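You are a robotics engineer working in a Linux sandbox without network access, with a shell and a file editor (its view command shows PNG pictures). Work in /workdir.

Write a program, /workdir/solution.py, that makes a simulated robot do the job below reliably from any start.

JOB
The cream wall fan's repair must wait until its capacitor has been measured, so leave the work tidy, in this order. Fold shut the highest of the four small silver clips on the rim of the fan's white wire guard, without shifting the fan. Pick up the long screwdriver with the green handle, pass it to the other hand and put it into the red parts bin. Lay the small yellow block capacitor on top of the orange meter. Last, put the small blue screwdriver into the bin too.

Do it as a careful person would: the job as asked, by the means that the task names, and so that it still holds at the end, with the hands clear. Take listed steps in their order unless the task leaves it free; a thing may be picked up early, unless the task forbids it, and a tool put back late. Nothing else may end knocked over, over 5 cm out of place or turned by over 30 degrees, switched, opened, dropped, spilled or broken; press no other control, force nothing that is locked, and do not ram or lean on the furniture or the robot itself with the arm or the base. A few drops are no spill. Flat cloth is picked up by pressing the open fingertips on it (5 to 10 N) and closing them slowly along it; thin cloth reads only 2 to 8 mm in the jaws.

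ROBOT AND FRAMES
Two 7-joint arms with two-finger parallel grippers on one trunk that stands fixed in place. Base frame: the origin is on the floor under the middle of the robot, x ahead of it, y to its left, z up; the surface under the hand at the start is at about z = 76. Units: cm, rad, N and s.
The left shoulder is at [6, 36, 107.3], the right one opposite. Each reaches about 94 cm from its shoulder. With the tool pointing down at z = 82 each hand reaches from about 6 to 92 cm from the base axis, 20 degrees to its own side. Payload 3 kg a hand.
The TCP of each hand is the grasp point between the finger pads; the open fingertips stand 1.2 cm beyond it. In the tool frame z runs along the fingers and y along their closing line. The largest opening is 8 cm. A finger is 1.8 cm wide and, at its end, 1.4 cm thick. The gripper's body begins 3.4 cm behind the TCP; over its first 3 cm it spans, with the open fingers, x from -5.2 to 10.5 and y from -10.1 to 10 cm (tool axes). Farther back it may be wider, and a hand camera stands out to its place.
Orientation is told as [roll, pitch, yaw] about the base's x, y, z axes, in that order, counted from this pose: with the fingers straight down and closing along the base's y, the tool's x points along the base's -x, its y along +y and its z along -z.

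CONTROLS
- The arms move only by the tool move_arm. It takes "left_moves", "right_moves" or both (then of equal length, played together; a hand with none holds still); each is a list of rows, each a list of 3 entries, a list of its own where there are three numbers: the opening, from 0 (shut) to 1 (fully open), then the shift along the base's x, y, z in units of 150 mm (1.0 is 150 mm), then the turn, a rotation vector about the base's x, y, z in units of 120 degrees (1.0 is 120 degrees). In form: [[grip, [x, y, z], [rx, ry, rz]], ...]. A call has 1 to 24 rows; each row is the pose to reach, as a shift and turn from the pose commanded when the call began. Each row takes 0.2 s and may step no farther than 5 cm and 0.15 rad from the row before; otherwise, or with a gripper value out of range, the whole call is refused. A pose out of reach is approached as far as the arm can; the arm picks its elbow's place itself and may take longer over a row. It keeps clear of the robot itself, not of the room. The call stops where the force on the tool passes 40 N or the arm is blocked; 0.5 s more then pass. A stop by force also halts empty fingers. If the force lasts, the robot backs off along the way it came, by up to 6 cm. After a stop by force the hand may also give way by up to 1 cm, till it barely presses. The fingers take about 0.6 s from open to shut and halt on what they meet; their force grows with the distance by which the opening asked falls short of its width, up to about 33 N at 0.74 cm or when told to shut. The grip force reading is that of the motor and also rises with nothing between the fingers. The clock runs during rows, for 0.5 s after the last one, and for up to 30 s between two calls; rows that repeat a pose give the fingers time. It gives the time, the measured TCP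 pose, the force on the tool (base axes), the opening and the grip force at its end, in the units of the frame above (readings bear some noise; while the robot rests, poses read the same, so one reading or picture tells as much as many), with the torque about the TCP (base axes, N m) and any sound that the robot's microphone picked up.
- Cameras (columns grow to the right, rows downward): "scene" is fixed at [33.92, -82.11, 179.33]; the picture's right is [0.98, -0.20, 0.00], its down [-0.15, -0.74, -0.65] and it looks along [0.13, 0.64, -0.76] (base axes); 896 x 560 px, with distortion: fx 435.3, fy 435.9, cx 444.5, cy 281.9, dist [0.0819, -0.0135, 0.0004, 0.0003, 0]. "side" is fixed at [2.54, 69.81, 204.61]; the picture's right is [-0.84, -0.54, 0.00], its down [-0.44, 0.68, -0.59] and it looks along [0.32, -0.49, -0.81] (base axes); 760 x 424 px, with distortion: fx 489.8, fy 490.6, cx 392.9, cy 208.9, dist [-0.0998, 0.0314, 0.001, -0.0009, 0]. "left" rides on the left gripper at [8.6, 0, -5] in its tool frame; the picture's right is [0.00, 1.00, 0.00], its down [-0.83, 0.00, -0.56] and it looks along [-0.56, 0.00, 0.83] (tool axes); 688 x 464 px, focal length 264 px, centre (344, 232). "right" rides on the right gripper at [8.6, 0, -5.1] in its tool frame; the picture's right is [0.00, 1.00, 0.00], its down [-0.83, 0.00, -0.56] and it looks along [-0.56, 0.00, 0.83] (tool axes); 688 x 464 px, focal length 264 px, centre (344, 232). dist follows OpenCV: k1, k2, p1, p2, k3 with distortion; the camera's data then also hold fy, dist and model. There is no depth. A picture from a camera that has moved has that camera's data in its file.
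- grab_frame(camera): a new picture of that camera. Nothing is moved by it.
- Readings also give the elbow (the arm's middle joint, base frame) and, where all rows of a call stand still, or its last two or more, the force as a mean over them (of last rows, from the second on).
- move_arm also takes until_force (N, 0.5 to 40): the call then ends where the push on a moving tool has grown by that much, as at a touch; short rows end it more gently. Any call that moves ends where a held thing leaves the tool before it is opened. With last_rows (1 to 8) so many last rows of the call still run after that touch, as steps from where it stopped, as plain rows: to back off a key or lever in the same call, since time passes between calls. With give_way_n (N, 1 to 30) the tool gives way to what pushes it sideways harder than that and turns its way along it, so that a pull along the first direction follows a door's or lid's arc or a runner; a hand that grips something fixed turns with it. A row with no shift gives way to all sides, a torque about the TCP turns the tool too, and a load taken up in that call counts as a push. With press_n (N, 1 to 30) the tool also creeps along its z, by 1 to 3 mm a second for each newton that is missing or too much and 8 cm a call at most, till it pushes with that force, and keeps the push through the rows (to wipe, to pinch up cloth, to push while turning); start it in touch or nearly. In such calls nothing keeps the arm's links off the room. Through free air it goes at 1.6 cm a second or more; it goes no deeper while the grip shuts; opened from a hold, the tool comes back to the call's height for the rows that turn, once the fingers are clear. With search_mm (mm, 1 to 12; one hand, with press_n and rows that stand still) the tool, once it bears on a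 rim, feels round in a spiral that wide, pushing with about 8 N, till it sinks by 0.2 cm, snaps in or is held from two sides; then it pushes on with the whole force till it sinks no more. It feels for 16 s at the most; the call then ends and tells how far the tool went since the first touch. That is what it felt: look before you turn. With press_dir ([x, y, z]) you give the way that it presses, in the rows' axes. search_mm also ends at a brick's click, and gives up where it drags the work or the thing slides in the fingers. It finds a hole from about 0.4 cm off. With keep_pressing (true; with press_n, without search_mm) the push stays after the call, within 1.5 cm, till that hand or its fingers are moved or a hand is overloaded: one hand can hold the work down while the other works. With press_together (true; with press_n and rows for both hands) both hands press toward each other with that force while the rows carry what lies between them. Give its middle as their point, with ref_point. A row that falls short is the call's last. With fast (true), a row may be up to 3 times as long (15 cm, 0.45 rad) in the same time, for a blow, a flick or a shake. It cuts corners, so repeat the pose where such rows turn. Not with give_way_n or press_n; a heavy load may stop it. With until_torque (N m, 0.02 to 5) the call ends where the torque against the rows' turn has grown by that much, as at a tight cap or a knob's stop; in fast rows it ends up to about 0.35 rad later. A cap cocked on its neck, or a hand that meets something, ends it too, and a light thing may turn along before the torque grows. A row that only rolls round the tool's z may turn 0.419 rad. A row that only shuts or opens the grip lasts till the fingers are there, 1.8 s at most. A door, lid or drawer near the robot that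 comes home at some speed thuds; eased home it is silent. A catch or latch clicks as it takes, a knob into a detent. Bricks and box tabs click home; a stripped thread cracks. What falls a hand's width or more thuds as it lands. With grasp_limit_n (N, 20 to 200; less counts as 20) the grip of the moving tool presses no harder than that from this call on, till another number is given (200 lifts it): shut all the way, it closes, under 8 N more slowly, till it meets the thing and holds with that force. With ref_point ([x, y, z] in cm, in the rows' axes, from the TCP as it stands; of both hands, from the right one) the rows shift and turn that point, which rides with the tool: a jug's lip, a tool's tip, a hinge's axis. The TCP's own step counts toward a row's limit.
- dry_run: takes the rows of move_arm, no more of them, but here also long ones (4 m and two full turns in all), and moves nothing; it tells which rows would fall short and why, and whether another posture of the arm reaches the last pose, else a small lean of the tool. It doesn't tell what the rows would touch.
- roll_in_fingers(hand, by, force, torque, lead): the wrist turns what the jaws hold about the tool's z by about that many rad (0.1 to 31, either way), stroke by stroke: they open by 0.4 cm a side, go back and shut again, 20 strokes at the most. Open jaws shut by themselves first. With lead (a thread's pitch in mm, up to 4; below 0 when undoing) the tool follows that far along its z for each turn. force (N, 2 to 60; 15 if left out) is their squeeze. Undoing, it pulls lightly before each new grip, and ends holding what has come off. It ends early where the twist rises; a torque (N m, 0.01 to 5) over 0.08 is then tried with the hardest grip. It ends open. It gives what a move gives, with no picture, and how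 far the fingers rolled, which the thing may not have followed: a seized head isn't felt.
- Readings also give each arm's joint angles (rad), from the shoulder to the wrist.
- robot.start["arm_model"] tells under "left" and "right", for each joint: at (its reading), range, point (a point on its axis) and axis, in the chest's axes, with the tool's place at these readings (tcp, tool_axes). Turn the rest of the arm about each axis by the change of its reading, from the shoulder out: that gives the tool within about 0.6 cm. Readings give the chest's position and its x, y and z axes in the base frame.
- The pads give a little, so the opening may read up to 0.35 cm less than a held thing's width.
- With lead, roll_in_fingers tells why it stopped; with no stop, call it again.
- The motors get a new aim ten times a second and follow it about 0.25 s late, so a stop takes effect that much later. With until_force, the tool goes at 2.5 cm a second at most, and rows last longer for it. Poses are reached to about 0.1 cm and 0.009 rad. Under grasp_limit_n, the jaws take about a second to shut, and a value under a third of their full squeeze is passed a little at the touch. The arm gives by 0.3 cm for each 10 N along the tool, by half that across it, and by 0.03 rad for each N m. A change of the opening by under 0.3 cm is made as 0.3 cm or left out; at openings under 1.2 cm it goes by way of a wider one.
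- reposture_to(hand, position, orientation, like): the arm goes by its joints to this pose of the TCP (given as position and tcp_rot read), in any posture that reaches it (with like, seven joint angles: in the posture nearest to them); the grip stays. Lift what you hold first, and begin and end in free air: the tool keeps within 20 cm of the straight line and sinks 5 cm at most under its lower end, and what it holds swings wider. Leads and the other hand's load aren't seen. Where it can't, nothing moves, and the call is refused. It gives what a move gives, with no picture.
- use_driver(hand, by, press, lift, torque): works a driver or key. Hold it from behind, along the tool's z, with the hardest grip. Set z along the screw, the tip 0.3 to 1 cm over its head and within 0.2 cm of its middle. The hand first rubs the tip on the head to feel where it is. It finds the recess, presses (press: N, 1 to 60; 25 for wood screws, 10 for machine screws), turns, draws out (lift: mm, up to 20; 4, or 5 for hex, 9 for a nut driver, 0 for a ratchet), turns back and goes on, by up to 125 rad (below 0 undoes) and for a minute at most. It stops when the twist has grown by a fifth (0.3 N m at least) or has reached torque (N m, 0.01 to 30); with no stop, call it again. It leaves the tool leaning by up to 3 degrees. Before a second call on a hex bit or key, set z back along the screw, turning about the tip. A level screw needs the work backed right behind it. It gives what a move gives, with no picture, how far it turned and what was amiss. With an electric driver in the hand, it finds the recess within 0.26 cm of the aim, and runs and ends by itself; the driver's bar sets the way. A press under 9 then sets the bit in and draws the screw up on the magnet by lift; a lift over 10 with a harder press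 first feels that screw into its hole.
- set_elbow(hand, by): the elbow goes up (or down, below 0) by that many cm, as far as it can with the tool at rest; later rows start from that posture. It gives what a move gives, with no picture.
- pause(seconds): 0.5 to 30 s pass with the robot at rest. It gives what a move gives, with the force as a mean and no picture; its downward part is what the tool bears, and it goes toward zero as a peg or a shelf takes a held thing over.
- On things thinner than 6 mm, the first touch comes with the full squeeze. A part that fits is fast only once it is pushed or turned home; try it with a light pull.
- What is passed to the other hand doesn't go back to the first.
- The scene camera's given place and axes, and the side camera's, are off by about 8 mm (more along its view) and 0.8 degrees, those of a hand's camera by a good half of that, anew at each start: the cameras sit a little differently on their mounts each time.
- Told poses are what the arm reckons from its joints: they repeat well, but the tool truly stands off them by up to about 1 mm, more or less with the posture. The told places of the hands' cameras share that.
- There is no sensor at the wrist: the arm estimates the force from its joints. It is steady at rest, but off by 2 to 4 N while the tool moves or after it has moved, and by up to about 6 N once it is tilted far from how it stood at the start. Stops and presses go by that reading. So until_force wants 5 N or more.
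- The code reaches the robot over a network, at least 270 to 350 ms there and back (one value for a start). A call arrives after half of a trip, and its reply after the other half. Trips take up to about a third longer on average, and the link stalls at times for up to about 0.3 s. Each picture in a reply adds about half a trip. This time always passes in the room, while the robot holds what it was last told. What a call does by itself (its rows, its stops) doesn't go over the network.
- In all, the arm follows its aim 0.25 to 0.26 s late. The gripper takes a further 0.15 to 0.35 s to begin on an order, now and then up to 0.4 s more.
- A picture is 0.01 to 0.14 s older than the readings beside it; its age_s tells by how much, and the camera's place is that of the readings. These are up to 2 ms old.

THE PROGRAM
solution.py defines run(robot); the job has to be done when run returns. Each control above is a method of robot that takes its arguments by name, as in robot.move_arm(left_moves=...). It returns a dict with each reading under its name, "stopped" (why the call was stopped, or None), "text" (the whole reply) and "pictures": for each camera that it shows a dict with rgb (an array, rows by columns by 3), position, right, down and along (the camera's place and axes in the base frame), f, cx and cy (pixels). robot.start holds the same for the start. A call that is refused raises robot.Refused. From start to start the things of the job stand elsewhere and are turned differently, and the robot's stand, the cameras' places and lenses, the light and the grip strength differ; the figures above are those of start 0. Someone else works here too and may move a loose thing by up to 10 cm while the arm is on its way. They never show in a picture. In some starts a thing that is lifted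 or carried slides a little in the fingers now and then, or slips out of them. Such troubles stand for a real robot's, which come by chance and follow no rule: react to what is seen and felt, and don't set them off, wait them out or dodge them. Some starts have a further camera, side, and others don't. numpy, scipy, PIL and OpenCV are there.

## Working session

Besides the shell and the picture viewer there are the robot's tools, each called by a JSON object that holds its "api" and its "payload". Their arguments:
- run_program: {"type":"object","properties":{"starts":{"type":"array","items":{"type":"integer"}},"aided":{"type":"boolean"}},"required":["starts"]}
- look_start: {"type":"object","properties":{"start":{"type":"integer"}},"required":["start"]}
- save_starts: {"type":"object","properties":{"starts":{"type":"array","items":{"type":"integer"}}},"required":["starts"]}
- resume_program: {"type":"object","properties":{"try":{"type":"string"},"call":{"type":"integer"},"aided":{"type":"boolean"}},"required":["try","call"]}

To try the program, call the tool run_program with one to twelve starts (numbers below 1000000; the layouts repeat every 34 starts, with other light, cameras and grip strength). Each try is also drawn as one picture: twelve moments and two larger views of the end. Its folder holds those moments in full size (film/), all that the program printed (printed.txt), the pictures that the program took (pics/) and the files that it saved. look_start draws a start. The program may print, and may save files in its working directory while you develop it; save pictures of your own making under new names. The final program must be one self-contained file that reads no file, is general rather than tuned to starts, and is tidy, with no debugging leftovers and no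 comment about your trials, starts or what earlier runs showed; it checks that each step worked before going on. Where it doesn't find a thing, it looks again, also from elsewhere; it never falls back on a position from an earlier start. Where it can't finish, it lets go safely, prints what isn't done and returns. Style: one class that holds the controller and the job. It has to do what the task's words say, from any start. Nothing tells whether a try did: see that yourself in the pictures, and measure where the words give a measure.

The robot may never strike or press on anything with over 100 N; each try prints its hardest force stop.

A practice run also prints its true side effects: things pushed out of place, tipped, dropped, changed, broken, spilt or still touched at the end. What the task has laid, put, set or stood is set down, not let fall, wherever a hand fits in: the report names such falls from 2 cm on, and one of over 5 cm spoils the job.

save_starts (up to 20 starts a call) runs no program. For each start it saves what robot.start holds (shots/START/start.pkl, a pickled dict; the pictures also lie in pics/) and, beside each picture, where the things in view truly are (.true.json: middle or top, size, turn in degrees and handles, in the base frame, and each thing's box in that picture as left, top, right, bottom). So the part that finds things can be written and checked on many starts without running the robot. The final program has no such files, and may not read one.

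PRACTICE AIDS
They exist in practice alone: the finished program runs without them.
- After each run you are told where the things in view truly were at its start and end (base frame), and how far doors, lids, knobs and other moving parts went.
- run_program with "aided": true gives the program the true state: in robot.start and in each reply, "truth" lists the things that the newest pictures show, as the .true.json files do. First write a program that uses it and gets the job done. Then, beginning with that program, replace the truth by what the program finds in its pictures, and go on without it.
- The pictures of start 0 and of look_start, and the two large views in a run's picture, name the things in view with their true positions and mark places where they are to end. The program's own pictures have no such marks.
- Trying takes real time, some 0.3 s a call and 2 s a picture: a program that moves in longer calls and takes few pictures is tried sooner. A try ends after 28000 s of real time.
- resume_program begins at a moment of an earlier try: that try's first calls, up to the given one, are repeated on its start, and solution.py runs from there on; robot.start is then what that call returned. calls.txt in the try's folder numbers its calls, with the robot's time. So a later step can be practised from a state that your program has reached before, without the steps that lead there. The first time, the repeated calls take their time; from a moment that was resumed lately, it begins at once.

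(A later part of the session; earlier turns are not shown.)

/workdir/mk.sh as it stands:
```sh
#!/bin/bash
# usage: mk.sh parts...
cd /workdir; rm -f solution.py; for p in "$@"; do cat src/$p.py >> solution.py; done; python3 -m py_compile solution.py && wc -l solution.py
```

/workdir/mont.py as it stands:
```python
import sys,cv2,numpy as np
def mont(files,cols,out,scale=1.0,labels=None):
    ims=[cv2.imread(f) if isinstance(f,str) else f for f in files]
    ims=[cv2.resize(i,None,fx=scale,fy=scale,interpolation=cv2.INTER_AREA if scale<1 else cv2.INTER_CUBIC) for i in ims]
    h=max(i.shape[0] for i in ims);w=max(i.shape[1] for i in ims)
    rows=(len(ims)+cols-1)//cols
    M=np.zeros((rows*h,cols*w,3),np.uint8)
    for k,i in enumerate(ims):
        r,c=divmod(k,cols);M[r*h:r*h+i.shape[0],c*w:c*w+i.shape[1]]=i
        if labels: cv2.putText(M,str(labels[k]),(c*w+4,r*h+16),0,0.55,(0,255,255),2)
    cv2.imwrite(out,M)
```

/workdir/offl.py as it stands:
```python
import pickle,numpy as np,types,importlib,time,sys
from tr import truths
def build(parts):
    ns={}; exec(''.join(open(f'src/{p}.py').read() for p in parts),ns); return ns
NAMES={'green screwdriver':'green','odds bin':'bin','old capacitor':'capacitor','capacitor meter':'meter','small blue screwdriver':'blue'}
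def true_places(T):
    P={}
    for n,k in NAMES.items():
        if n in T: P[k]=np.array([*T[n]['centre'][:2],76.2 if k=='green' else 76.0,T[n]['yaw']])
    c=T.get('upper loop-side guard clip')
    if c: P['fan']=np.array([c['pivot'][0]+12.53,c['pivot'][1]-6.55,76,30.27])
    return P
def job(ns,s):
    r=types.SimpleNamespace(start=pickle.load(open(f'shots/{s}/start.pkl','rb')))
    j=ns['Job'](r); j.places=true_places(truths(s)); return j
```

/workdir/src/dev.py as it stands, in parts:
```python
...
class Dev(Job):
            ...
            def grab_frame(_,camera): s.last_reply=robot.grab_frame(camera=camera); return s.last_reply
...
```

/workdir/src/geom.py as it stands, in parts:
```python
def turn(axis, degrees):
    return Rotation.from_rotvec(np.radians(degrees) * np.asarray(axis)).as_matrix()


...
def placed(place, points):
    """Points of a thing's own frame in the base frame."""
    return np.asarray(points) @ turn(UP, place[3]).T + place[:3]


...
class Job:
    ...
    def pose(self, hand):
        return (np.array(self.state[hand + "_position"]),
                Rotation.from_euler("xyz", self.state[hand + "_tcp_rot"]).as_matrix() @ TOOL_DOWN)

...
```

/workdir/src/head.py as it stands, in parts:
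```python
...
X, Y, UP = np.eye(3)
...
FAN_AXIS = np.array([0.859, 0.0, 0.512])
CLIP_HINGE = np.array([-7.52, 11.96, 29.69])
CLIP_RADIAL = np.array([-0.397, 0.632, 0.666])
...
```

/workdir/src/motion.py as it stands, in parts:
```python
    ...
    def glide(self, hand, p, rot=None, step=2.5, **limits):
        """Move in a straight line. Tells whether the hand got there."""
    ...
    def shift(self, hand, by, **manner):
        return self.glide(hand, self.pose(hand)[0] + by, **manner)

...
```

```bash
cd /workdir && cat vo.py vl.py; for s in 1 5 12 14 16 18 29 30; do echo == $s; grep -E "^(RIM|LOC fan)" runs/013_start$s/log.txt | cut -c1-170; done
```

```text
# offline vision harness
from vl import *
from offl import build
import types,time,os,sys
from scipy.spatial.transform import Rotation as Rot
PARTS=['head','geom','motion','cam']+(['vis'] if os.path.exists('/workdir/src/vis.py') else [])+['steps']
ns=build(PARTS); globals().update({k:v for k,v in ns.items() if not k.startswith('__') and k!='run'})
RUNS=['010_start%d'%s for s in (0,2,4,6,7,15,19,29)]+['008_start1']
def mkjob(run=None):
    r=types.SimpleNamespace(start=pickle.load(open('/workdir/shots/0/start.pkl','rb')))
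    j=ns['Job'](r); j.state=dict(j.state)
    if run and os.path.exists(f'/workdir/runs/{run}/cal.pkl'): j.mount,j.tint=pickle.load(open(f'/workdir/runs/{run}/cal.pkl','rb'))
    elif run:
        d=vload(run,count(run)-1)
        if 'tint' in d: j.mount,j.tint=d['mount'],d['tint']
    return j
def view(j,run,k):
    d=vload(run,k)
    for h in('left','right'):
        p,R=d['poses'][h]; j.state[h+'_position']=p; j.state[h+'_tcp_rot']=Rot.from_matrix(R@TOOL_DOWN).as_euler('xyz'); j.state[h+'_grip_width']=d['widths'][h]; j.state[h+'_joint angles']=d['joints'][h][0]
    j.held={h:types.SimpleNamespace(**l) for h,l in d['held'].items()}
    j.robot.grab_frame=lambda camera:{'pictures':{camera:d['pic']}}
    v=j.snap(d['hand']); v.d=d; return v
def tplace(k,t):
    if k=='fan': return np.array([t['pivot'][0]+12.53,t['pivot'][1]-6.55,76,30.27])
    return np.array([*t['centre'][:2],t['foot_top_z'][0],t['yaw']])
def over(v,canvas):
    im=v.d['bgr'].copy()
    for s,c in((1,(0,255,0)),(-1,(255,0,255))):
        cs,_=cv2.findContours(np.uint8(s*canvas>0.5),cv2.RETR_LIST,cv2.CHAIN_APPROX_NONE); cv2.drawContours(im,cs,-1,c,1)
    return im
import pickle,cv2,glob,numpy as np
from mont import mont
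def vload(run,k):
    d=pickle.load(open(f'/workdir/runs/{run}/v{k:03d}.pkl','rb')); d['bgr']=cv2.imdecode(d['png'],1); d['pic']['rgb']=d['bgr'][...,::-1].copy(); return d
def count(run): return len(glob.glob(f'/workdir/runs/{run}/v*.pkl'))
def show(run,ks,cols=4,scale=0.6,out='v/a.png'):
    D=[vload(run,k) for k in ks]; mont([d['bgr'] for d in D],cols,out,scale,[f"{k} {d['hand'][0]} {d['tag'][-28:]}" for k,d in zip(ks,D)])
if __name__=='__main__':
    import sys
    run=sys.argv[1]; ks=eval(sys.argv[2]); show(run,list(ks),int(sys.argv[3]) if len(sys.argv)>3 else 4,float(sys.argv[4]) if len(sys.argv)>4 else 0.6)
== 1
LOC fan [97.0, 31.0, 76.0, 29.3] err [0.43, 0.1, 0.0, -0.98] [(0.52, 97, 31, 29), (0.44, 84, 5, 241), (0.29, 78, 29, 126)]
LOC fan [96.2, 31.0, 76.0, 30.8] err [-0.37, 0.05, 0.0, 0.56] [(0.8, 96, 31, 31), (0.47, 73, 32, 124), (0.41, 86, 4, 251)]
RIM [96.45 30.93 76.   30.26] clarity 1.25 [-0.07  0.03  0.01]
== 5
LOC fan [102.1, 25.5, 76.0, 27.8] err [0.55, -0.41, 0.0, -2.51] [(0.74, 102, 26, 28), (0.51, 85, 33, 118), (0.51, 89, -1, 245)]
LOC fan [101.4, 25.9, 76.0, 29.5] err [-0.14, -0.1, 0.0, -0.8] [(0.78, 101, 26, 29), (0.61, 76, 26, 128), (0.48, 99, 5, 279)]
RIM [101.49  25.87  76.    30.56] clarity 1.23 [-0.12 -0.02  0.12]
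== 12
LOC fan [92.8, 25.3, 76.0, 27.1] err [1.31, -0.61, 0.0, -3.15] BIG [(0.72, 93, 25, 27), (0.56, 71, 29, 123), (0.35, 81, -3, 238)]
LOC fan [91.5, 25.2, 76.0, 30.0] err [0.01, -0.71, 0.0, -0.24] BIG [(0.92, 92, 25, 30), (0.62, 70, 27, 115), (0.41, 92, 0, 260)]
RIM [91.43 25.77 76.   29.85] clarity 1.18 [-0.08 -0.01  0.08]
== 14
LOC fan [97.8, 30.4, 76.0, 26.5] err [1.26, -0.56, 0.0, -3.77] BIG [(0.78, 98, 30, 27), (0.47, 75, 32, 123)]
LOC fan [97.1, 30.7, 76.0, 29.4] err [0.54, -0.22, 0.0, -0.85] [(0.88, 97, 31, 29), (0.68, 77, 36, 109), (0.48, 93, 7, 275)]
RIM [96.49 30.88 76.   30.67] clarity 1.24 [-0.14 -0.01  0.13]
== 16
LOC fan [91.7, 30.7, 76.0, 31.8] err [0.13, -0.28, 0.0, 1.48] [(0.66, 92, 31, 32), (0.54, 73, 35, 109), (0.49, 90, 3, 257)]
LOC fan [91.7, 30.5, 76.0, 30.6] err [0.18, -0.42, 0.0, 0.38] [(0.91, 92, 31, 31), (0.63, 71, 33, 117), (0.54, 87, 4, 263)]
RIM [91.47 30.7  76.   29.86] clarity 1.16 [-0.08 -0.06  0.13]
== 18
LOC fan [91.6, 15.9, 76.0, 29.4] err [0.04, -0.06, 0.0, -0.83] [(0.6, 92, 16, 29), (0.43, 77, -10, 232), (0.32, 74, 22, 108)]
LOC fan [91.0, 16.2, 76.0, 31.2] err [-0.56, 0.25, 0.0, 0.9] [(0.84, 91, 16, 31), (0.73, 68, 18, 117), (0.49, 80, -11, 246)]
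RIM [91.51 15.95 76.   29.94] clarity 1.27 [ 0.04 -0.   -0.05]
== 29
LOC fan None  [(0.36, 85, 34, 122), (0.31, 106, 5, 261), (0.28, 107, 34, 53)]
LOC fan [106.5, 31.2, 76.0, 30.4] err [-0.04, 0.23, 0.0, 0.08] [(0.74, 106, 31, 30), (0.63, 80, 19, 189), (0.32, 106, 10, 285)]
RIM [106.54  30.94  76.    30.93] clarity 1.19 [-0.12 -0.03  0.12]
== 30
LOC fan [91.2, 20.3, 76.0, 29.9] err [-0.36, -0.62, 0.0, -0.39] BIG [(0.79, 91, 20, 30), (0.36, 82, -11, 235), (0.2, 124, 33, 93)]
LOC fan [91.1, 20.9, 76.0, 30.5] err [-0.42, -0.07, 0.0, 0.23] [(0.83, 91, 21, 30), (0.61, 60, 16, 163), (0.4, 81, -8, 235)]
RIM [91.45 20.91 76.   29.75] clarity 1.28 [ 0.01  0.02 -0.06]
```

```bash
cd /workdir && awk '/STEP shut/,0' runs/013_start33/log.txt | cut -c1-175 | head -100
```

```text
STEP shut the clip
  86 shut_clip.look_at.travel.swing l [73.8, 16.5, 118.0] F[1, 1, 1] w8.01 q[0.4, 0.3, -0.0, 1.4, -0.3, 1.2, -2.2] 
  [pic 12 left shut_clip.look_at]
  88 shut_clip.look_at.travel.swing l [73.2, 14.9, 117.3] F[2, 0, 1] w8.01 q[0.4, 0.4, -0.0, 1.4, -0.5, 1.2, -2.5] 
  [pic 13 left shut_clip.look_at]
  91 shut_clip.look_at.travel.swing l [74.0, 10.8, 115.0] F[3, -1, 0] w8.01 q[0.6, 0.6, -0.1, 1.0, -0.7, 1.6, -2.4] 
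  [pic 14 left shut_clip.look_at]
  94 shut_clip.look_at.travel.swing l [71.2, 10.9, 112.7] F[2, 1, 1] w8.01 q[0.6, 0.4, -0.1, 1.5, -1.0, 1.3, -2.0] 
  [pic 15 left shut_clip.look_at]
RIM [ 80.75  33.1   76.   126.94] clarity 0.27 [-21.19   6.    12.61]
  100 shut_clip.find.look_at.travel.glide l [71.1, 10.8, 116.9] F[2, 0, 0] w8.01 q[0.6, 0.4, -0.0, 1.5, -1.0, 1.3, -2.0] 
  106 shut_clip.find.look_at.travel.swing l [85.2, 47.9, 117.0] F[1, 1, 2] w8.01 q[-0.3, 0.8, 0.0, 0.7, 0.7, 1.4, 1.3] 
  107 shut_clip.find.look_at.travel.glide l [85.1, 47.9, 108.1] F[2, 1, 3] w8.01 q[-0.3, 0.8, 0.0, 1.0, 0.8, 1.3, 1.2] 
  [pic 16 left shut_clip.find.look_at]
LOC fan [105.0, 33.3, 76.0, 33.3] err [-1.54, 2.37, 0.0, 3.05] BIG [(0.65, 105, 33, 33), (0.33, 92, 38, 98), (0.15, 105, 2, 241)]
PRINT Trying to shut the clip: the guard's rim did not show clearly.
  116 shut_clip.look_at.travel.swing l [85.7, 39.2, 118.0] F[0, 0, 0] w8.01 q[-0.2, 0.7, 0.2, 0.9, -0.1, 1.2, -3.1] 
  [pic 17 left shut_clip.look_at]
  120 shut_clip.look_at.travel.swing l [82.4, 34.4, 114.4] F[2, 1, 0] w8.01 q[0.1, 0.4, -0.0, 1.6, -0.7, 0.6, -2.5] 
  [pic 18 left shut_clip.look_at]
  127 shut_clip.look_at.travel.swing l [85.6, 35.5, 117.4] F[1, 1, 0] w8.01 q[0.1, 0.5, -0.1, 1.4, -0.5, 0.8, 0.8] 
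  [pic 19 left shut_clip.look_at]
  132 shut_clip.look_at.travel.swing l [83.3, 37.4, 116.2] F[2, -1, 0] w8.01 q[-0.1, 0.4, 0.1, 1.6, -0.0, 0.5, -1.6] 
  [pic 20 left shut_clip.look_at]
RIM [106.51  30.96  76.    30.48] clarity 1.09 [-0.05 -0.    0.03]
  138 shut_clip.grip l [83.3, 37.4, 116.2] F[2, -1, 0] w0.0 q[-0.1, 0.4, 0.1, 1.6, -0.0, 0.5, -1.6] 
  141 shut_clip.go_to.travel.swing l [85.2, 39.7, 111.0] F[1, 0, 2] w0.0 q[-0.1, 0.5, 0.1, 1.5, 0.8, 0.5, -0.4] 
  142 shut_clip.glide l [89.1, 37.6, 107.2] F[3, 0, 2] w0.0 q[-0.1, 0.6, 0.1, 1.4, 0.8, 0.5, -0.3] 
  144 shut_clip.glide l [90.7, 36.9, 105.4] F[1, 0, 2] w0.0 q[-0.1, 0.7, 0.1, 1.3, 0.8, 0.5, -0.3] 
  146 shut_clip.glide l [91.6, 37.6, 106.2] F[0, -1, 1] w0.0 q[-0.1, 0.7, 0.0, 1.2, 0.8, 0.5, -0.3] 
  147 shut_clip.glide l [91.9, 37.6, 106.4] F[0, -1, 2] w0.0 q[-0.1, 0.8, 0.0, 1.2, 0.8, 0.5, -0.3] 
  148 shut_clip.glide l [92.0, 37.6, 106.5] F[1, 0, 0] w0.0 q[-0.1, 0.8, 0.0, 1.2, 0.8, 0.5, -0.3] 
  149 shut_clip.glide l [92.2, 37.7, 106.5] F[2, -1, 2] w0.0 q[-0.1, 0.8, 0.0, 1.2, 0.8, 0.5, -0.3] 
  150 shut_clip.glide l [92.2, 37.9, 106.7] F[0, 0, 3] w0.0 q[-0.1, 0.8, 0.0, 1.2, 0.8, 0.5, -0.3] 
  152 shut_clip.glide l [92.3, 37.8, 106.7] F[1, 0, 2] w0.0 q[-0.1, 0.8, 0.0, 1.2, 0.8, 0.6, -0.2] 
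  152 shut_clip.glide l [92.5, 38.0, 106.8] F[0, -1, 1] w0.0 q[-0.1, 0.8, 0.0, 1.2, 0.8, 0.6, -0.3] 
  154 shut_clip.glide l [92.7, 38.1, 107.0] F[1, 0, 2] w0.0 q[-0.1, 0.8, 0.0, 1.2, 0.8, 0.6, -0.2] 
  155 shut_clip.glide l [92.7, 38.1, 107.0] F[2, 0, 2] w0.0 q[-0.1, 0.8, 0.0, 1.2, 0.8, 0.6, -0.2] 
  157 shut_clip.glide l [92.9, 38.2, 107.0] F[1, 0, 1] w0.0 q[-0.1, 0.8, 0.0, 1.1, 0.7, 0.6, -0.2] 
  159 shut_clip.shift.glide l [92.1, 38.2, 107.1] F[2, 0, 2] w0.0 q[-0.1, 0.8, 0.0, 1.2, 0.8, 0.6, -0.2] 
  160 shut_clip.glide l [89.1, 37.7, 107.0] F[1, 0, 1] w0.0 q[-0.1, 0.6, 0.1, 1.4, 0.8, 0.5, -0.3] 
  162 shut_clip.glide l [90.8, 36.7, 105.3] F[2, 0, 3] w0.0 q[-0.1, 0.7, 0.1, 1.3, 0.8, 0.5, -0.3] 
  164 shut_clip.glide l [92.0, 37.5, 106.1] F[2, 1, 2] w0.0 q[-0.1, 0.8, 0.0, 1.2, 0.8, 0.5, -0.3] 
  165 shut_clip.glide l [92.1, 37.5, 106.1] F[0, 1, 2] w0.0 q[-0.1, 0.8, 0.0, 1.2, 0.8, 0.5, -0.3] 
  166 shut_clip.glide l [92.1, 37.6, 106.4] F[1, -1, 2] w0.0 q[-0.1, 0.8, 0.0, 1.2, 0.8, 0.5, -0.2] 
  167 shut_clip.glide l [92.3, 37.7, 106.3] F[2, 1, 2] w0.0 q[-0.1, 0.8, 0.0, 1.2, 0.8, 0.5, -0.3] 
  168 shut_clip.glide l [92.4, 37.7, 106.4] F[2, 0, 2] w0.0 q[-0.1, 0.8, 0.0, 1.2, 0.7, 0.6, -0.2] 
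  169 shut_clip.glide l [92.6, 37.9, 106.6] F[1, 0, 1] w0.0 q[-0.1, 0.8, 0.0, 1.2, 0.8, 0.6, -0.2] 
  170 shut_clip.glide l [92.8, 37.8, 106.6] F[1, -1, 2] w0.0 q[-0.1, 0.8, 0.0, 1.2, 0.7, 0.6, -0.2] 
  171 shut_clip.glide l [92.8, 38.0, 106.7] F[2, 0, 2] w0.0 q[-0.1, 0.8, 0.0, 1.2, 0.7, 0.6, -0.2] 
  172 shut_clip.glide l [92.9, 38.0, 106.8] F[1, 0, 1] w0.0 q[-0.1, 0.8, 0.0, 1.1, 0.7, 0.6, -0.2] 
  173 shut_clip.glide l [93.1, 38.1, 106.8] F[1, -2, 1] w0.0 q[-0.1, 0.8, 0.0, 1.1, 0.7, 0.6, -0.2] 
  175 shut_clip.shift.glide l [92.3, 38.1, 106.9] F[1, -1, 2] w0.0 q[-0.1, 0.8, 0.0, 1.2, 0.8, 0.6, -0.2] 
  176 shut_clip.glide l [89.1, 37.6, 107.1] F[3, 0, 2] w0.0 q[-0.1, 0.6, 0.1, 1.4, 0.8, 0.5, -0.3] 
  178 shut_clip.glide l [91.0, 36.7, 105.1] F[1, 0, 2] w0.0 q[-0.1, 0.7, 0.1, 1.3, 0.8, 0.5, -0.3] 
  180 shut_clip.glide l [92.2, 37.3, 105.8] F[1, 0, 1] w0.0 q[-0.1, 0.8, 0.1, 1.2, 0.8, 0.5, -0.3] 
  182 shut_clip.glide l [92.3, 37.4, 106.1] F[1, 0, 1] w0.0 q[-0.1, 0.8, 0.1, 1.2, 0.8, 0.5, -0.3] 
  183 shut_clip.glide l [92.4, 37.4, 105.9] F[2, -1, 1] w0.0 q[-0.1, 0.8, 0.0, 1.2, 0.8, 0.5, -0.3] 
  184 shut_clip.glide l [92.5, 37.6, 106.3] F[1, 0, 2] w0.0 q[-0.1, 0.8, 0.0, 1.2, 0.7, 0.5, -0.2] 
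  185 shut_clip.glide l [92.6, 37.6, 106.1] F[1, 0, 2] w0.0 q[-0.1, 0.8, 0.0, 1.2, 0.7, 0.5, -0.2] 
  186 shut_clip.glide l [92.8, 37.7, 106.4] F[0, -1, 2] w0.0 q[-0.1, 0.8, 0.0, 1.2, 0.7, 0.6, -0.2] 
  187 shut_clip.glide l [93.0, 37.8, 106.4] F[2, -1, 2] w0.0 q[-0.1, 0.8, 0.0, 1.1, 0.7, 0.6, -0.2] 
  188 shut_clip.glide l [93.0, 37.9, 106.5] F[0, 0, 2] w0.0 q[-0.1, 0.8, 0.0, 1.1, 0.7, 0.6, -0.2] 
  189 shut_clip.glide l [93.1, 37.9, 106.5] F[1, 0, 3] w0.0 q[-0.1, 0.8, 0.0, 1.1, 0.7, 0.6, -0.2] 
  190 shut_clip.glide l [93.3, 38.0, 106.6] F[0, 0, 1] w0.0 q[-0.1, 0.8, 0.0, 1.1, 0.7, 0.6, -0.2] 
  191 shut_clip.shift.glide l [92.5, 37.9, 106.8] F[1, 0, 1] w0.0 q[-0.1, 0.8, 0.0, 1.2, 0.7, 0.5, -0.2] 
  193 shut_clip.glide l [89.0, 37.6, 107.0] F[0, -1, 3] w0.0 q[-0.1, 0.6, 0.1, 1.4, 0.8, 0.5, -0.3] 
  195 shut_clip.glide l [85.1, 39.8, 111.1] F[2, -1, 2] w0.0 q[-0.1, 0.5, 0.1, 1.6, 0.8, 0.5, -0.4] 
PRINT Trying to shut the clip: the clip did not click shut.
  198 shut_clip.look_at.travel.swing l [86.8, 34.6, 117.2] F[1, 1, 1] w0.0 q[0.0, 0.6, 0.1, 1.1, -0.2, 1.0, -2.0] 
  200 shut_clip.look_at.grip l [86.8, 34.6, 117.2] F[1, 1, 1] w8.01 q[0.0, 0.6, 0.1, 1.1, -0.2, 1.0, -2.0] 
  [pic 21 left shut_clip.look_at]
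  204 shut_clip.look_at.travel.swing l [82.9, 31.0, 111.1] F[2, 1, 0] w8.01 q[0.2, 0.4, -0.1, 1.7, -1.3, 0.5, -1.5] 
  [pic 22 left shut_clip.look_at]
  209 shut_clip.look_at.travel.swing l [87.5, 33.7, 117.3] F[1, 0, 0] w8.01 q[0.1, 0.6, -0.0, 1.2, -0.5, 0.8, 0.9] 
  [pic 23 left shut_clip.look_at]
  214 shut_clip.look_at.travel.swing l [88.6, 37.5, 118.4] F[1, 0, 1] w8.01 q[-0.1, 0.7, 0.0, 0.9, 0.1, 1.1, -1.1] 
  [pic 24 left shut_clip.look_at]
RIM [105.82  26.61  76.    22.87] clarity 0.31 [-5.71  4.32  0.26]
  219 shut_clip.find.look_at.travel.swing l [85.4, 18.1, 112.2] F[1, 1, 1] w8.01 q[0.2, 0.6, 0.0, 1.2, -0.3, 0.9, -1.8] 
  [pic 25 left shut_clip.find.look_at]
LOC fan [109.6, 24.3, 76.0, 5.3] err [-4.21, -5.02, 0.0, -24.94] BIG [(0.7, 110, 24, 5), (0.7, 110, 24, 5), (0.36, 86, -6, 176)]
PRINT Trying to shut the clip: the guard's rim did not show clearly.
STEP take the hands clear
STEP take the hands clear
REFUSED reposture_to left it found no way there; nothing moved [30.0, 78.0, 124.0]
  219 park.go_to.travel.swing l [85.4, 18.1, 112.2] F[1, 1, 1] w8.01 q[0.2, 0.6, 0.0, 1.2, -0.3, 0.9, -1.8] 
  223 park.go_to.travel.swing.swing l [66.4, 63.8, 120.4] F[1, 0, 0] w8.01 q[-0.4, 0.2, -0.0, 1.5, -0.1, 1.2, -1.4] 
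  226 park.go_to.travel.swing.swing l [30.1, 78.0, 124.0] F[0, 0, 1] w8.01 q[-1.1, -0.2, 0.0, 1.9, -0.0, 1.5, -1.1] 
PRINT Not done: shut the clip; pass the green screwdriver over and put it in the bin; lay the capacitor on the meter; put the blue screwdriver in the bin.
```

View /workdir/runs/013_start33/film.png

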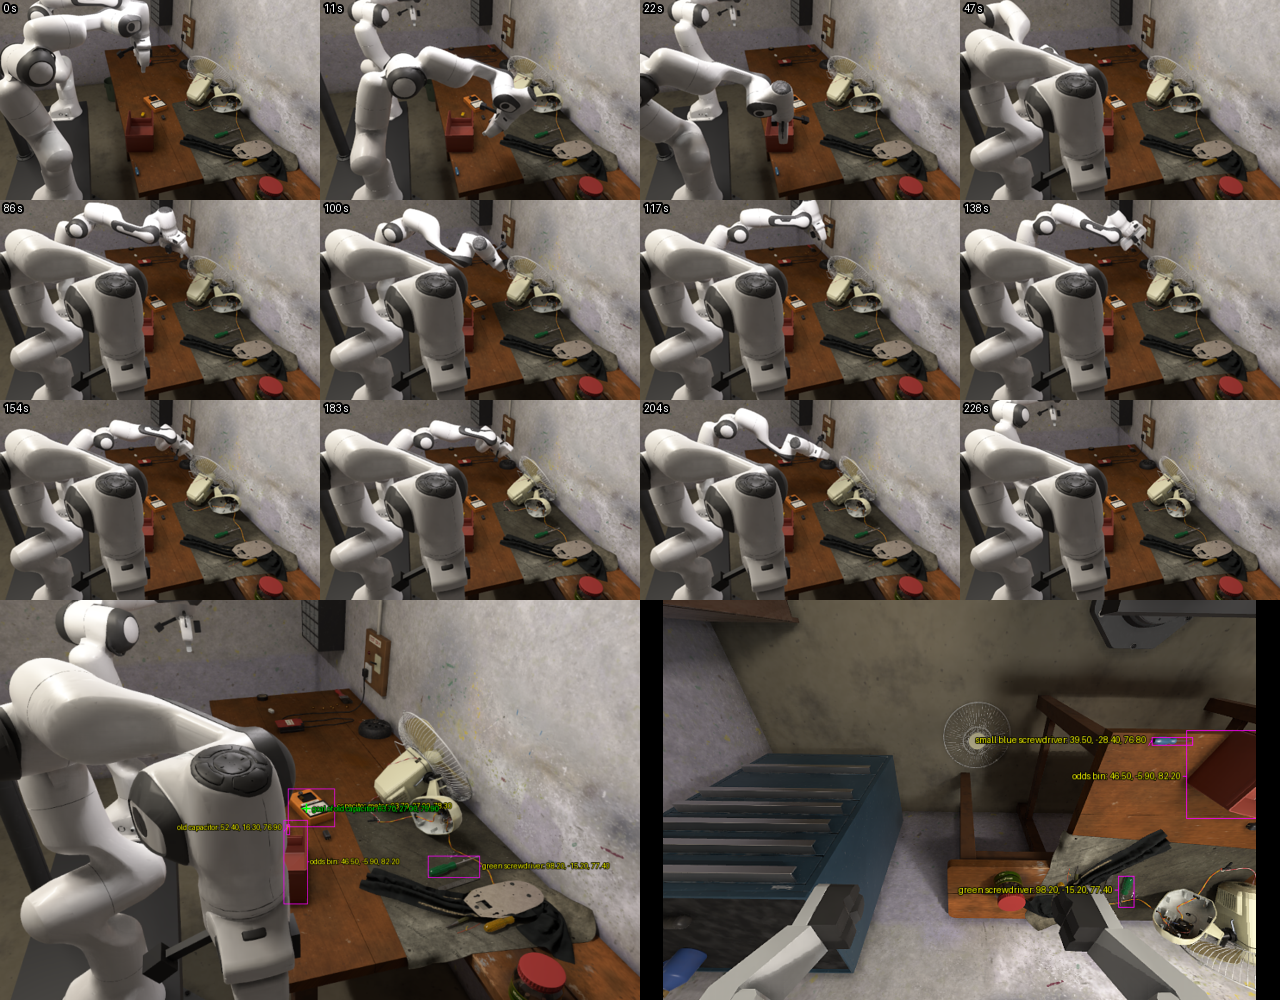

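```bash
cd /workdir && sed -n 30,62p runs/013_start33/calls.txt | cut -c1-200; ls runs/013_start33/film; cat src/exp.py | head -40
```

```text
30 91.4 s grab_frame
31 94.0 s reposture_to
32 94.4 s grab_frame
33 100.1 s move_arm
34 105.6 s reposture_to
35 107.2 s move_arm
36 107.6 s grab_frame
37 116.5 s reposture_to
38 116.9 s grab_frame
39 120.0 s reposture_to
40 120.3 s grab_frame
41 126.8 s reposture_to
42 127.2 s grab_frame
43 132.4 s reposture_to
44 132.8 s grab_frame
45 138.0 s move_arm
46 140.9 s reposture_to
47 142.3 s move_arm
48 144.1 s move_arm
49 146.2 s move_arm
50 147.2 s move_arm
51 148.2 s move_arm
52 149.3 s move_arm
53 150.4 s move_arm
54 151.5 s move_arm
55 152.5 s move_arm
56 154.3 s move_arm
57 155.3 s move_arm
58 157.1 s move_arm
59 158.6 s move_arm
60 160.0 s move_arm
61 162.0 s move_arm
62 164.1 s move_arm
00_0s.png
01_11s.png
02_22s.png
03_47s.png
04_86s.png
05_100s.png
06_117s.png
07_138s.png
08_154s.png
09_183s.png
10_204s.png
11_226s.png


def run(robot):
    j=Dev(robot)
    def tryrep(h,p,R):
        q,c=j.solve(h,np.array([p],float),np.array([R]))
        print('TRY',h,p,q.round(2),c)
        here,ax=j.pose(h); w=Rotation.from_matrix(R@ax.T).as_rotvec(); d=np.array(p)-here
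        r=robot.dry_run(**{h+'_moves':[[j.opening[h]/8,(d*k/10/15).tolist(),(w*k/10/np.radians(120)).tolist()] for k in range(1,11)]})
        print('DRY',r['text'])
        try: j.command('reposture_to',hand=h,position=[float(v) for v in p],like=q[0].tolist(),orientation=Rotation.from_matrix(R@TOOL_DOWN).as_euler('xyz').tolist()); return True
        except RuntimeError as e: print(e)
    j.opening['left']=0
    print(robot.start['right_elbow'],robot.start['left_elbow'])
    tryrep('left',(41.3,-23.6,110),tool_axes(0))
    tryrep('left',(29.7,-23.6,110),tool_axes(180))
    tryrep('right',(25,-85,125),tool_axes(-45))
    tryrep('left',(29.7,-23.6,110),tool_axes(180))
    tryrep('left',(41.3,-23.6,110),tool_axes(0))
    tryrep('left',(32,-38,105),tool_axes(-24,5))
    tryrep('left',(25,-30,105),tool_axes(-24,5))
    tryrep('left',(25,-45,105),tool_axes(-24,5))
    j.snap('right')
```

```bash
cd /workdir && cat > solution.py <<'E'
import cv2
def run(robot):
    cv2.imwrite('s.png',robot.grab_frame(camera='scene')['pictures']['scene']['rgb'][...,::-1])
    cv2.imwrite('l.png',robot.grab_frame(camera='left')['pictures']['left']['rgb'][...,::-1])
E
python3 - <<'E'
import cv2,numpy as np
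a=[cv2.imread('/workdir/runs/013_start33/film/%s'%f) for f in ('07_138s.png','08_154s.png','09_183s.png')]
print(a[0].shape)
cv2.imwrite('/workdir/v/a.png',np.hstack([cv2.resize(i[20:340,400:720],None,fx=1.4,fy=1.4) for i in a]))
E
```

```text
(400, 640, 3)
```

{"api": "resume_program", "payload": {"try": "013_start33", "call": 46}}

```text
start 33: the program ran to its end; ended at 142 s after 2 calls; force stops 0; side effects: none; picture: runs/014_start33/film.png
truly, at the start (base frame, cm): upper loop-side guard clip middle [93.3, 37.7, 106.0], turned to 80.0 degrees (shut 0.0, open 80.0); green screwdriver middle [98.2, -15.2, 77.4], turned 11.0 degrees; odds bin middle [46.5, -5.9, 82.2], turned 166.0 degrees; old capacitor middle [52.4, 16.3, 76.9], turned -114.0 degrees; capacitor meter middle [63.7, 27.0, 78.3], turned -166.0 degrees; small blue screwdriver middle [39.5, -28.4, 76.8], turned 90.0 degrees
truly, at the end (base frame, cm): upper loop-side guard clip middle [93.3, 37.7, 106.0], turned to 80.0 degrees (shut 0.0, open 80.0); green screwdriver middle [98.2, -15.2, 77.4], turned 11.0 degrees; odds bin middle [46.5, -5.9, 82.2], turned 166.0 degrees; old capacitor middle [52.4, 16.3, 76.9], turned -114.0 degrees; capacitor meter middle [63.7, 27.0, 78.3], turned -166.0 degrees; small blue screwdriver middle [39.5, -28.4, 76.8], turned 90.0 degrees; fan rotor middle [105.8, 30.5, 92.5], turned to -0.0 degrees (shut 0.0, open 360.0); fan head middle [97.0, 24.6, 86.1], turned to 0.1 degrees (shut 0.0, open 35.0); red motor lead middle [90.5, 25.3, 83.2]; fan tilt joint middle [106.2, 20.4, 89.1], turned to -0.0 degrees (shut 0.0, open 25.0); meter test key middle [61.9, 34.0, 79.8], slid to -0.0 (shut 0.0, open 0.2); upper neck-side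 guard clip middle [114.7, 13.2, 95.6], turned to 80.0 degrees (shut 0.0, open 80.0); taped splice middle [86.4, 14.3, 76.5], turned -90.0 degrees; yellow swing lead middle [94.7, 12.3, 77.3]
truly, parts that move: upper loop-side guard clip turns from 0 (shut) to 80 (open) degrees: 80 at the start, 80 to 80 on the way, 80 at the end; meter test key slides from 0 (shut) to 2 (open) mm: -0 at the start, -0 to -0 on the way, -0 at the end; fan head turns from 0 (shut) to 35 (open) degrees: 0.1 at the start, 0.1 to 0.1 on the way, 0.1 at the end; fan rotor turns from 0 (shut) to 360 (open) degrees: -0 at the start, -0 to -0 on the way, -0 at the end; fan tilt joint turns from 0 (shut) to 25 (open) degrees: -0 at the start, -0 to -0 on the way, -0 at the end; upper neck-side guard clip turns from 0 (shut) to 80 (open) degrees: 80 at the start, 80 to 80 on the way, 80 at the end
```

View /workdir/v/a.png

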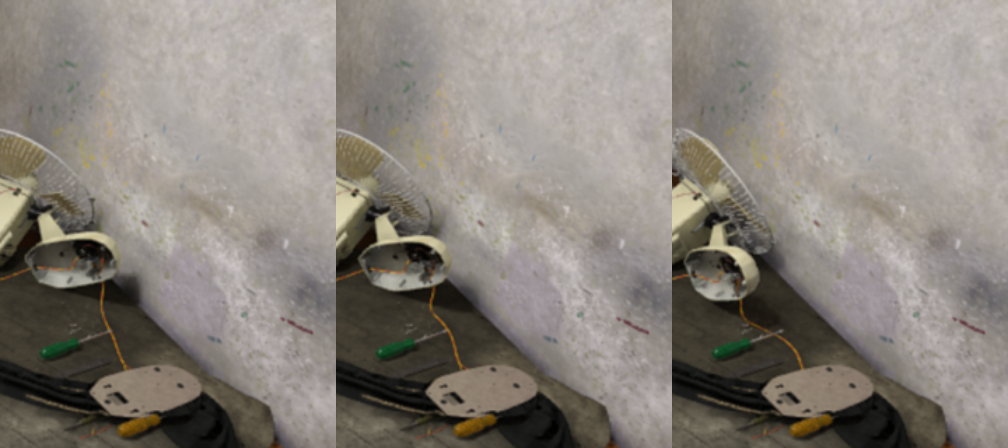

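```bash
cd /workdir && cat > solution.py <<'E'
def run(robot):
    r=robot.grab_frame(camera='scene'); r2=robot.grab_frame(camera='left')
    for t in r['truth']+r2['truth']:
        if 'loop-side' in t['name'] and 'upper' in t['name'] or 'rotor' in t['name']: print(t['name'],t.get('pivot'),{k:v for k,v in t.items() if k in('value','position','turned','q','opening','centre')})
E
```

```text
(no output)
```

{"api": "resume_program", "payload": {"try": "013_start33", "call": 54, "aided": true}}

```text
start 33: the program ran to its end; ended at 153 s after 2 calls; force stops 0; side effects: none; picture: runs/015_start33/film.png
truly, at the start (base frame, cm): upper loop-side guard clip middle [93.3, 37.7, 106.0], turned to 80.0 degrees (shut 0.0, open 80.0); green screwdriver middle [98.2, -15.2, 77.4], turned 11.0 degrees; odds bin middle [46.5, -5.9, 82.2], turned 166.0 degrees; old capacitor middle [52.4, 16.3, 76.9], turned -114.0 degrees; capacitor meter middle [63.7, 27.0, 78.3], turned -166.0 degrees; small blue screwdriver middle [39.5, -28.4, 76.8], turned 90.0 degrees
truly, at the end (base frame, cm): green screwdriver middle [98.2, -15.2, 77.4], turned 11.0 degrees; odds bin middle [46.5, -5.9, 82.2], turned 166.0 degrees; old capacitor middle [52.4, 16.3, 76.9], turned -114.0 degrees; capacitor meter middle [63.7, 27.0, 78.3], turned -166.0 degrees; small blue screwdriver middle [39.5, -28.4, 76.8], turned 90.0 degrees; fan rotor middle [106.3, 29.9, 92.5], turned to -0.9 degrees (shut 0.0, open 360.0); fan head middle [97.2, 24.4, 86.1], turned to 0.1 degrees (shut 0.0, open 35.0); red motor lead middle [90.6, 25.3, 83.2]; fan tilt joint middle [106.2, 19.8, 89.1], turned to 0.0 degrees (shut 0.0, open 25.0); lower loop-side guard clip middle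 [105.4, 46.7, 82.1], turned to 80.0 degrees (shut 0.0, open 80.0); upper neck-side guard clip middle [114.4, 12.2, 95.6], turned to 80.0 degrees (shut 0.0, open 80.0); taped splice middle [86.2, 14.3, 76.5], turned -92.0 degrees; yellow swing lead middle [94.3, 12.2, 77.3]; wall fan middle [109.1, 6.3, 87.8], turned -62.0 degrees; meter test key middle [61.9, 34.0, 79.8], slid to -0.0 (shut 0.0, open 0.2); twisted wires in the base middle [103.4, 5.0, 82.7]
truly, parts that move: upper loop-side guard clip turns from 0 (shut) to 80 (open) degrees: 80 at the start, 33.7 to 80 on the way, 33.7 at the end; fan rotor turns from 0 (shut) to 360 (open) degrees: -0 at the start, -0.9 to -0 on the way, -0.9 at the end; fan head turns from 0 (shut) to 35 (open) degrees: 0.1 at the start, 0.1 to 0.2 on the way, 0.1 at the end; fan tilt joint turns from 0 (shut) to 25 (open) degrees: -0 at the start, -0 to -0 on the way, 0 at the end; meter test key slides from 0 (shut) to 2 (open) mm: -0 at the start, -0 to -0 on the way, -0 at the end; meter needle turns from 0 (shut) to 90 (open) degrees: 0 at the start, 0 to 0 on the way, 0 at the end; upper neck-side guard clip turns from 0 (shut) to 80 (open) degrees: 80 at the start, 80 to 80 on the way, 80 at the end; lower loop-side guard clip turns from 0 (shut) to 80 (open) degrees: 80 at the start, 80 to 80 on the way, 80 at the end
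upper loop-side guard clip [94.5, 37.5, 105.7] {'centre': [94.3, 37.9, 106.3]}
fan rotor [106.8, 30.6, 93.0] {'centre': [106.1, 30.2, 92.5]}
fan rotor [107.0, 30.4, 93.0] {'centre': [106.2, 30.0, 92.5]}
```

{"api": "resume_program", "payload": {"try": "013_start33", "call": 58, "aided": true}}

```text
start 33: the program ran to its end; ended at 158 s after 2 calls; force stops 0; side effects: wall fan was pushed out of place; picture: runs/016_start33/film.png
truly, at the start (base frame, cm): upper loop-side guard clip middle [93.3, 37.7, 106.0], turned to 80.0 degrees (shut 0.0, open 80.0); green screwdriver middle [98.2, -15.2, 77.4], turned 11.0 degrees; odds bin middle [46.5, -5.9, 82.2], turned 166.0 degrees; old capacitor middle [52.4, 16.3, 76.9], turned -114.0 degrees; capacitor meter middle [63.7, 27.0, 78.3], turned -166.0 degrees; small blue screwdriver middle [39.5, -28.4, 76.8], turned 90.0 degrees
truly, at the end (base frame, cm): upper loop-side guard clip middle [97.2, 37.6, 106.3], turned to 33.7 degrees (shut 0.0, open 80.0); green screwdriver middle [98.2, -15.2, 77.4], turned 11.0 degrees; odds bin middle [46.5, -5.9, 82.2], turned 166.0 degrees; old capacitor middle [52.4, 16.3, 76.9], turned -114.0 degrees; capacitor meter middle [63.7, 27.0, 78.3], turned -166.0 degrees; small blue screwdriver middle [39.5, -28.4, 76.8], turned 90.0 degrees; fan rotor middle [107.6, 28.1, 92.5], turned to -4.0 degrees (shut 0.0, open 360.0); fan head middle [97.8, 23.9, 86.1], turned to 0.1 degrees (shut 0.0, open 35.0); red motor lead middle [90.9, 25.3, 83.1]; fan tilt joint middle [106.1, 18.0, 89.1], turned to 0.1 degrees (shut 0.0, open 25.0); lower loop-side guard clip middle [109.1, 44.7, 82.1], turned to 80.0 degrees (shut 0.0, open 80.0); upper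 neck-side guard clip middle [113.1, 9.4, 95.6], turned to 80.0 degrees (shut 0.0, open 80.0); taped splice middle [85.2, 14.5, 76.5], turned -96.0 degrees; yellow swing lead middle [93.2, 11.9, 77.3]; wall fan middle [107.0, 4.3, 87.8], turned -70.0 degrees; meter test key middle [61.9, 34.0, 79.8], slid to -0.0 (shut 0.0, open 0.2)
truly, parts that move: upper loop-side guard clip turns from 0 (shut) to 80 (open) degrees: 80 at the start, 33.7 to 80 on the way, 33.7 at the end; fan rotor turns from 0 (shut) to 360 (open) degrees: -0.3 at the start, -4 to -0.3 on the way, -4 at the end; fan head turns from 0 (shut) to 35 (open) degrees: 0.1 at the start, 0.1 to 0.1 on the way, 0.1 at the end; fan tilt joint turns from 0 (shut) to 25 (open) degrees: 0 at the start, 0 to 0.1 on the way, 0.1 at the end; lower loop-side guard clip turns from 0 (shut) to 80 (open) degrees: 80 at the start, 80 to 80 on the way, 80 at the end; upper neck-side guard clip turns from 0 (shut) to 80 (open) degrees: 80 at the start, 80 to 80 on the way, 80 at the end; meter test key slides from 0 (shut) to 2 (open) mm: -0 at the start, -0 to -0 on the way, -0 at the end
fan rotor [108.2, 28.7, 93.0] {'centre': [107.4, 28.4, 92.5]}
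upper loop-side guard clip [97.2, 37.2, 105.6] {'centre': [97.1, 37.7, 106.3]}
fan rotor [108.3, 28.5, 93.0] {'centre': [107.5, 28.2, 92.5]}
```

```bash
cd /workdir && cat > solution.py <<'E'
import numpy as np
def run(robot):
    print(robot.start['left_position'],robot.start['left_tcp_rot'])
    for k in range(4):
        r=robot.grab_frame(camera='left'); o=[]
        for t in r['truth']:
            if 'loop-side' in t['name'] and 'upper' in t['name'] or 'rotor' in t['name']: o.append((t['name'][:5],t.get('pivot'),t['centre']))
        print(o); robot.pause(seconds=4)
E
```

```text
(no output)
```

{"api": "resume_program", "payload": {"try": "013_start33", "call": 51, "aided": true}}

```text
start 33: the program ran to its end; ended at 170 s after 8 calls; force stops 0; side effects: none; picture: runs/017_start33/film.png
truly, at the start (base frame, cm): upper loop-side guard clip middle [93.3, 37.7, 106.0], turned to 80.0 degrees (shut 0.0, open 80.0); green screwdriver middle [98.2, -15.2, 77.4], turned 11.0 degrees; odds bin middle [46.5, -5.9, 82.2], turned 166.0 degrees; old capacitor middle [52.4, 16.3, 76.9], turned -114.0 degrees; capacitor meter middle [63.7, 27.0, 78.3], turned -166.0 degrees; small blue screwdriver middle [39.5, -28.4, 76.8], turned 90.0 degrees
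truly, at the end (base frame, cm): green screwdriver middle [98.2, -15.2, 77.4], turned 11.0 degrees; odds bin middle [46.5, -5.9, 82.2], turned 166.0 degrees; old capacitor middle [52.4, 16.3, 76.9], turned -114.0 degrees; capacitor meter middle [63.7, 27.0, 78.3], turned -166.0 degrees; small blue screwdriver middle [39.5, -28.4, 76.8], turned 90.0 degrees; fan rotor middle [105.8, 30.5, 92.5], turned to -0.1 degrees (shut 0.0, open 360.0); fan head middle [97.0, 24.6, 86.1], turned to 0.1 degrees (shut 0.0, open 35.0); red motor lead middle [90.5, 25.3, 83.2]; fan tilt joint middle [106.2, 20.3, 89.1], turned to -0.0 degrees (shut 0.0, open 25.0); lower loop-side guard clip middle [104.1, 47.2, 82.1], turned to 80.0 degrees (shut 0.0, open 80.0); upper neck-side guard clip middle [114.7, 13.2, 95.6], turned to 80.0 degrees (shut 0.0, open 80.0); taped splice middle [86.4, 14.3, 76.5], turned -90.0 degrees; wall fan middle [109.7, 7.0, 87.8], turned -59.0 degrees; yellow swing lead middle [94.7, 12.4, 77.3]; meter test key middle [61.9, 34.0, 79.8], slid to -0.0 (shut 0.0, open 0.2); twisted wires in the base middle [104.1, 5.5, 82.7]
truly, parts that move: upper loop-side guard clip turns from 0 (shut) to 80 (open) degrees: 80 at the start, 54 to 80 on the way, 54 at the end; fan rotor turns from 0 (shut) to 360 (open) degrees: -0 at the start, -0.1 to -0 on the way, -0.1 at the end; fan head turns from 0 (shut) to 35 (open) degrees: 0.1 at the start, 0.1 to 0.1 on the way, 0.1 at the end; fan tilt joint turns from 0 (shut) to 25 (open) degrees: -0 at the start, -0 to -0 on the way, -0 at the end; meter test key slides from 0 (shut) to 2 (open) mm: -0 at the start, -0 to -0 on the way, -0 at the end; meter needle turns from 0 (shut) to 90 (open) degrees: 0 at the start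, 0 to 0 on the way, 0 at the end; upper neck-side guard clip turns from 0 (shut) to 80 (open) degrees: 80 at the start, 80 to 80 on the way, 80 at the end; lower loop-side guard clip turns from 0 (shut) to 80 (open) degrees: 80 at the start, 80 to 80 on the way, 80 at the end
[91.93, 37.63, 106.54] [-0.681, -0.536, 0.529]
[('fan r', [106.5, 30.9, 93.0], [105.8, 30.5, 92.5])]
[('fan r', [106.5, 30.9, 93.0], [105.8, 30.5, 92.5])]
[('fan r', [106.5, 30.9, 93.0], [105.8, 30.5, 92.5])]
[('fan r', [106.5, 30.9, 93.0], [105.8, 30.5, 92.5])]
```

{"api": "resume_program", "payload": {"try": "013_start33", "call": 53, "aided": true}}

```text
start 33: the program ran to its end; ended at 172 s after 8 calls; force stops 0; side effects: wall fan was pushed out of place; picture: runs/018_start33/film.png
truly, at the start (base frame, cm): upper loop-side guard clip middle [93.3, 37.7, 106.0], turned to 80.0 degrees (shut 0.0, open 80.0); green screwdriver middle [98.2, -15.2, 77.4], turned 11.0 degrees; odds bin middle [46.5, -5.9, 82.2], turned 166.0 degrees; old capacitor middle [52.4, 16.3, 76.9], turned -114.0 degrees; capacitor meter middle [63.7, 27.0, 78.3], turned -166.0 degrees; small blue screwdriver middle [39.5, -28.4, 76.8], turned 90.0 degrees
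truly, at the end (base frame, cm): upper loop-side guard clip middle [101.3, 36.4, 106.3], turned to 33.7 degrees (shut 0.0, open 80.0); green screwdriver middle [98.2, -15.2, 77.4], turned 11.0 degrees; odds bin middle [46.5, -5.9, 82.2], turned 166.0 degrees; old capacitor middle [52.4, 16.3, 76.9], turned -114.0 degrees; capacitor meter middle [63.7, 27.0, 78.3], turned -166.0 degrees; small blue screwdriver middle [39.5, -28.4, 76.8], turned 90.0 degrees; fan rotor middle [109.1, 24.5, 92.6], turned to -8.9 degrees (shut 0.0, open 360.0); fan head middle [98.7, 22.9, 86.1], turned to -0.0 degrees (shut 0.0, open 35.0); red motor lead middle [91.3, 25.2, 83.1]; fan tilt joint middle [105.2, 15.1, 89.2], turned to 0.3 degrees (shut 0.0, open 25.0); upper neck-side guard clip middle [109.9, 5.1, 95.7], turned to 80.0 degrees (shut 0.0, open 80.0); taped splice middle [83.4, 15.0, 76.5], turned -101.0 degrees; yellow swing lead middle [91.2, 11.8, 77.3]; wall fan middle [102.7, 1.6, 87.9], turned -84.0 degrees; meter test key middle [61.9, 34.0, 79.8], slid to -0.0 (shut 0.0, open 0.2); twisted wires in the base middle [97.1, 2.5, 82.7]
truly, parts that move: upper loop-side guard clip turns from 0 (shut) to 80 (open) degrees: 80 at the start, 33.7 to 80 on the way, 33.7 at the end; fan rotor turns from 0 (shut) to 360 (open) degrees: -0.1 at the start, -8.9 to -0.1 on the way, -8.9 at the end; fan head turns from 0 (shut) to 35 (open) degrees: 0.1 at the start, 0 to 0.2 on the way, -0 at the end; fan tilt joint turns from 0 (shut) to 25 (open) degrees: -0 at the start, -0 to 0.3 on the way, 0.3 at the end; lower loop-side guard clip turns from 0 (shut) to 80 (open) degrees: 80 at the start, 80 to 80 on the way, 80 at the end; upper neck-side guard clip turns from 0 (shut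) to 80 (open) degrees: 80 at the start, 80 to 80 on the way, 80 at the end; meter test key slides from 0 (shut) to 2 (open) mm: -0 at the start, -0 to -0 on the way, -0 at the end
[92.24, 37.87, 106.69] [-0.688, -0.541, 0.541]
[('fan r', [106.6, 30.9, 93.0], [105.8, 30.5, 92.5])]
[('upper', [96.4, 37.4, 105.6], [96.2, 37.8, 106.3]), ('fan r', [107.9, 29.1, 93.0], [107.1, 28.8, 92.5])]
[('upper', [98.7, 36.9, 105.6], [98.5, 37.4, 106.2]), ('fan r', [109.0, 27.2, 93.0], [108.2, 27.0, 92.5])]
[('upper', [100.7, 36.2, 105.6], [100.6, 36.7, 106.2]), ('fan r', [109.8, 25.3, 93.0], [109.0, 25.2, 92.5])]
```

```bash
cd /workdir && cat > src/exp.py <<'E'

def run(robot):
    robot.start.setdefault('arm_model',None)
    j=Dev(robot); hand='left'; j.opening[hand]=0
    place=np.array([106.51,30.96,76,30.48])
    axis, radial = np.array([FAN_AXIS, CLIP_RADIAL]) @ turn(UP, place[3]).T
    rot = np.column_stack([-axis, np.cross(radial, axis), -radial])
    def tips_at(lead, height): return placed(place, CLIP_HINGE) + (lead - 0.9) * axis + (height + 1.2) * radial
    def fan():
        r=robot.grab_frame(camera='scene')
        return [(t['name'][:7],t['centre'],t.get('yaw')) for t in r['truth'] if t['name'] in('wall fan','fan rotor','upper loop-side guard clip')]
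    H=0.7
    j.glide(hand,tips_at(-1.9,3),rot); j.glide(hand,tips_at(-1.9,H),rot,step=0.5,until_force=6)
    for lead in np.arange(-0.4,1.3,0.17):
        j.glide(hand,tips_at(lead,H),rot,step=0.3,until_force=6)
        d=j.pose(hand)[0]-tips_at(0,0)
        print(round(lead,2),np.round([d@axis,d@radial,d@np.cross(radial,axis)],2),np.round(j.state['left_wrist_force']@np.c_[axis,radial],1),j.clicked)
        if j.clicked: break
    j.shift(hand, 0.6 * (radial - axis), step=0.3); j.glide(hand, tips_at(-1.9, 3), rot, step=1.0)
    print(fan()); robot.pause(seconds=8); print(fan())
E
./mk.sh head geom motion cam vis steps dev exp
```

```text
1130 solution.py
```

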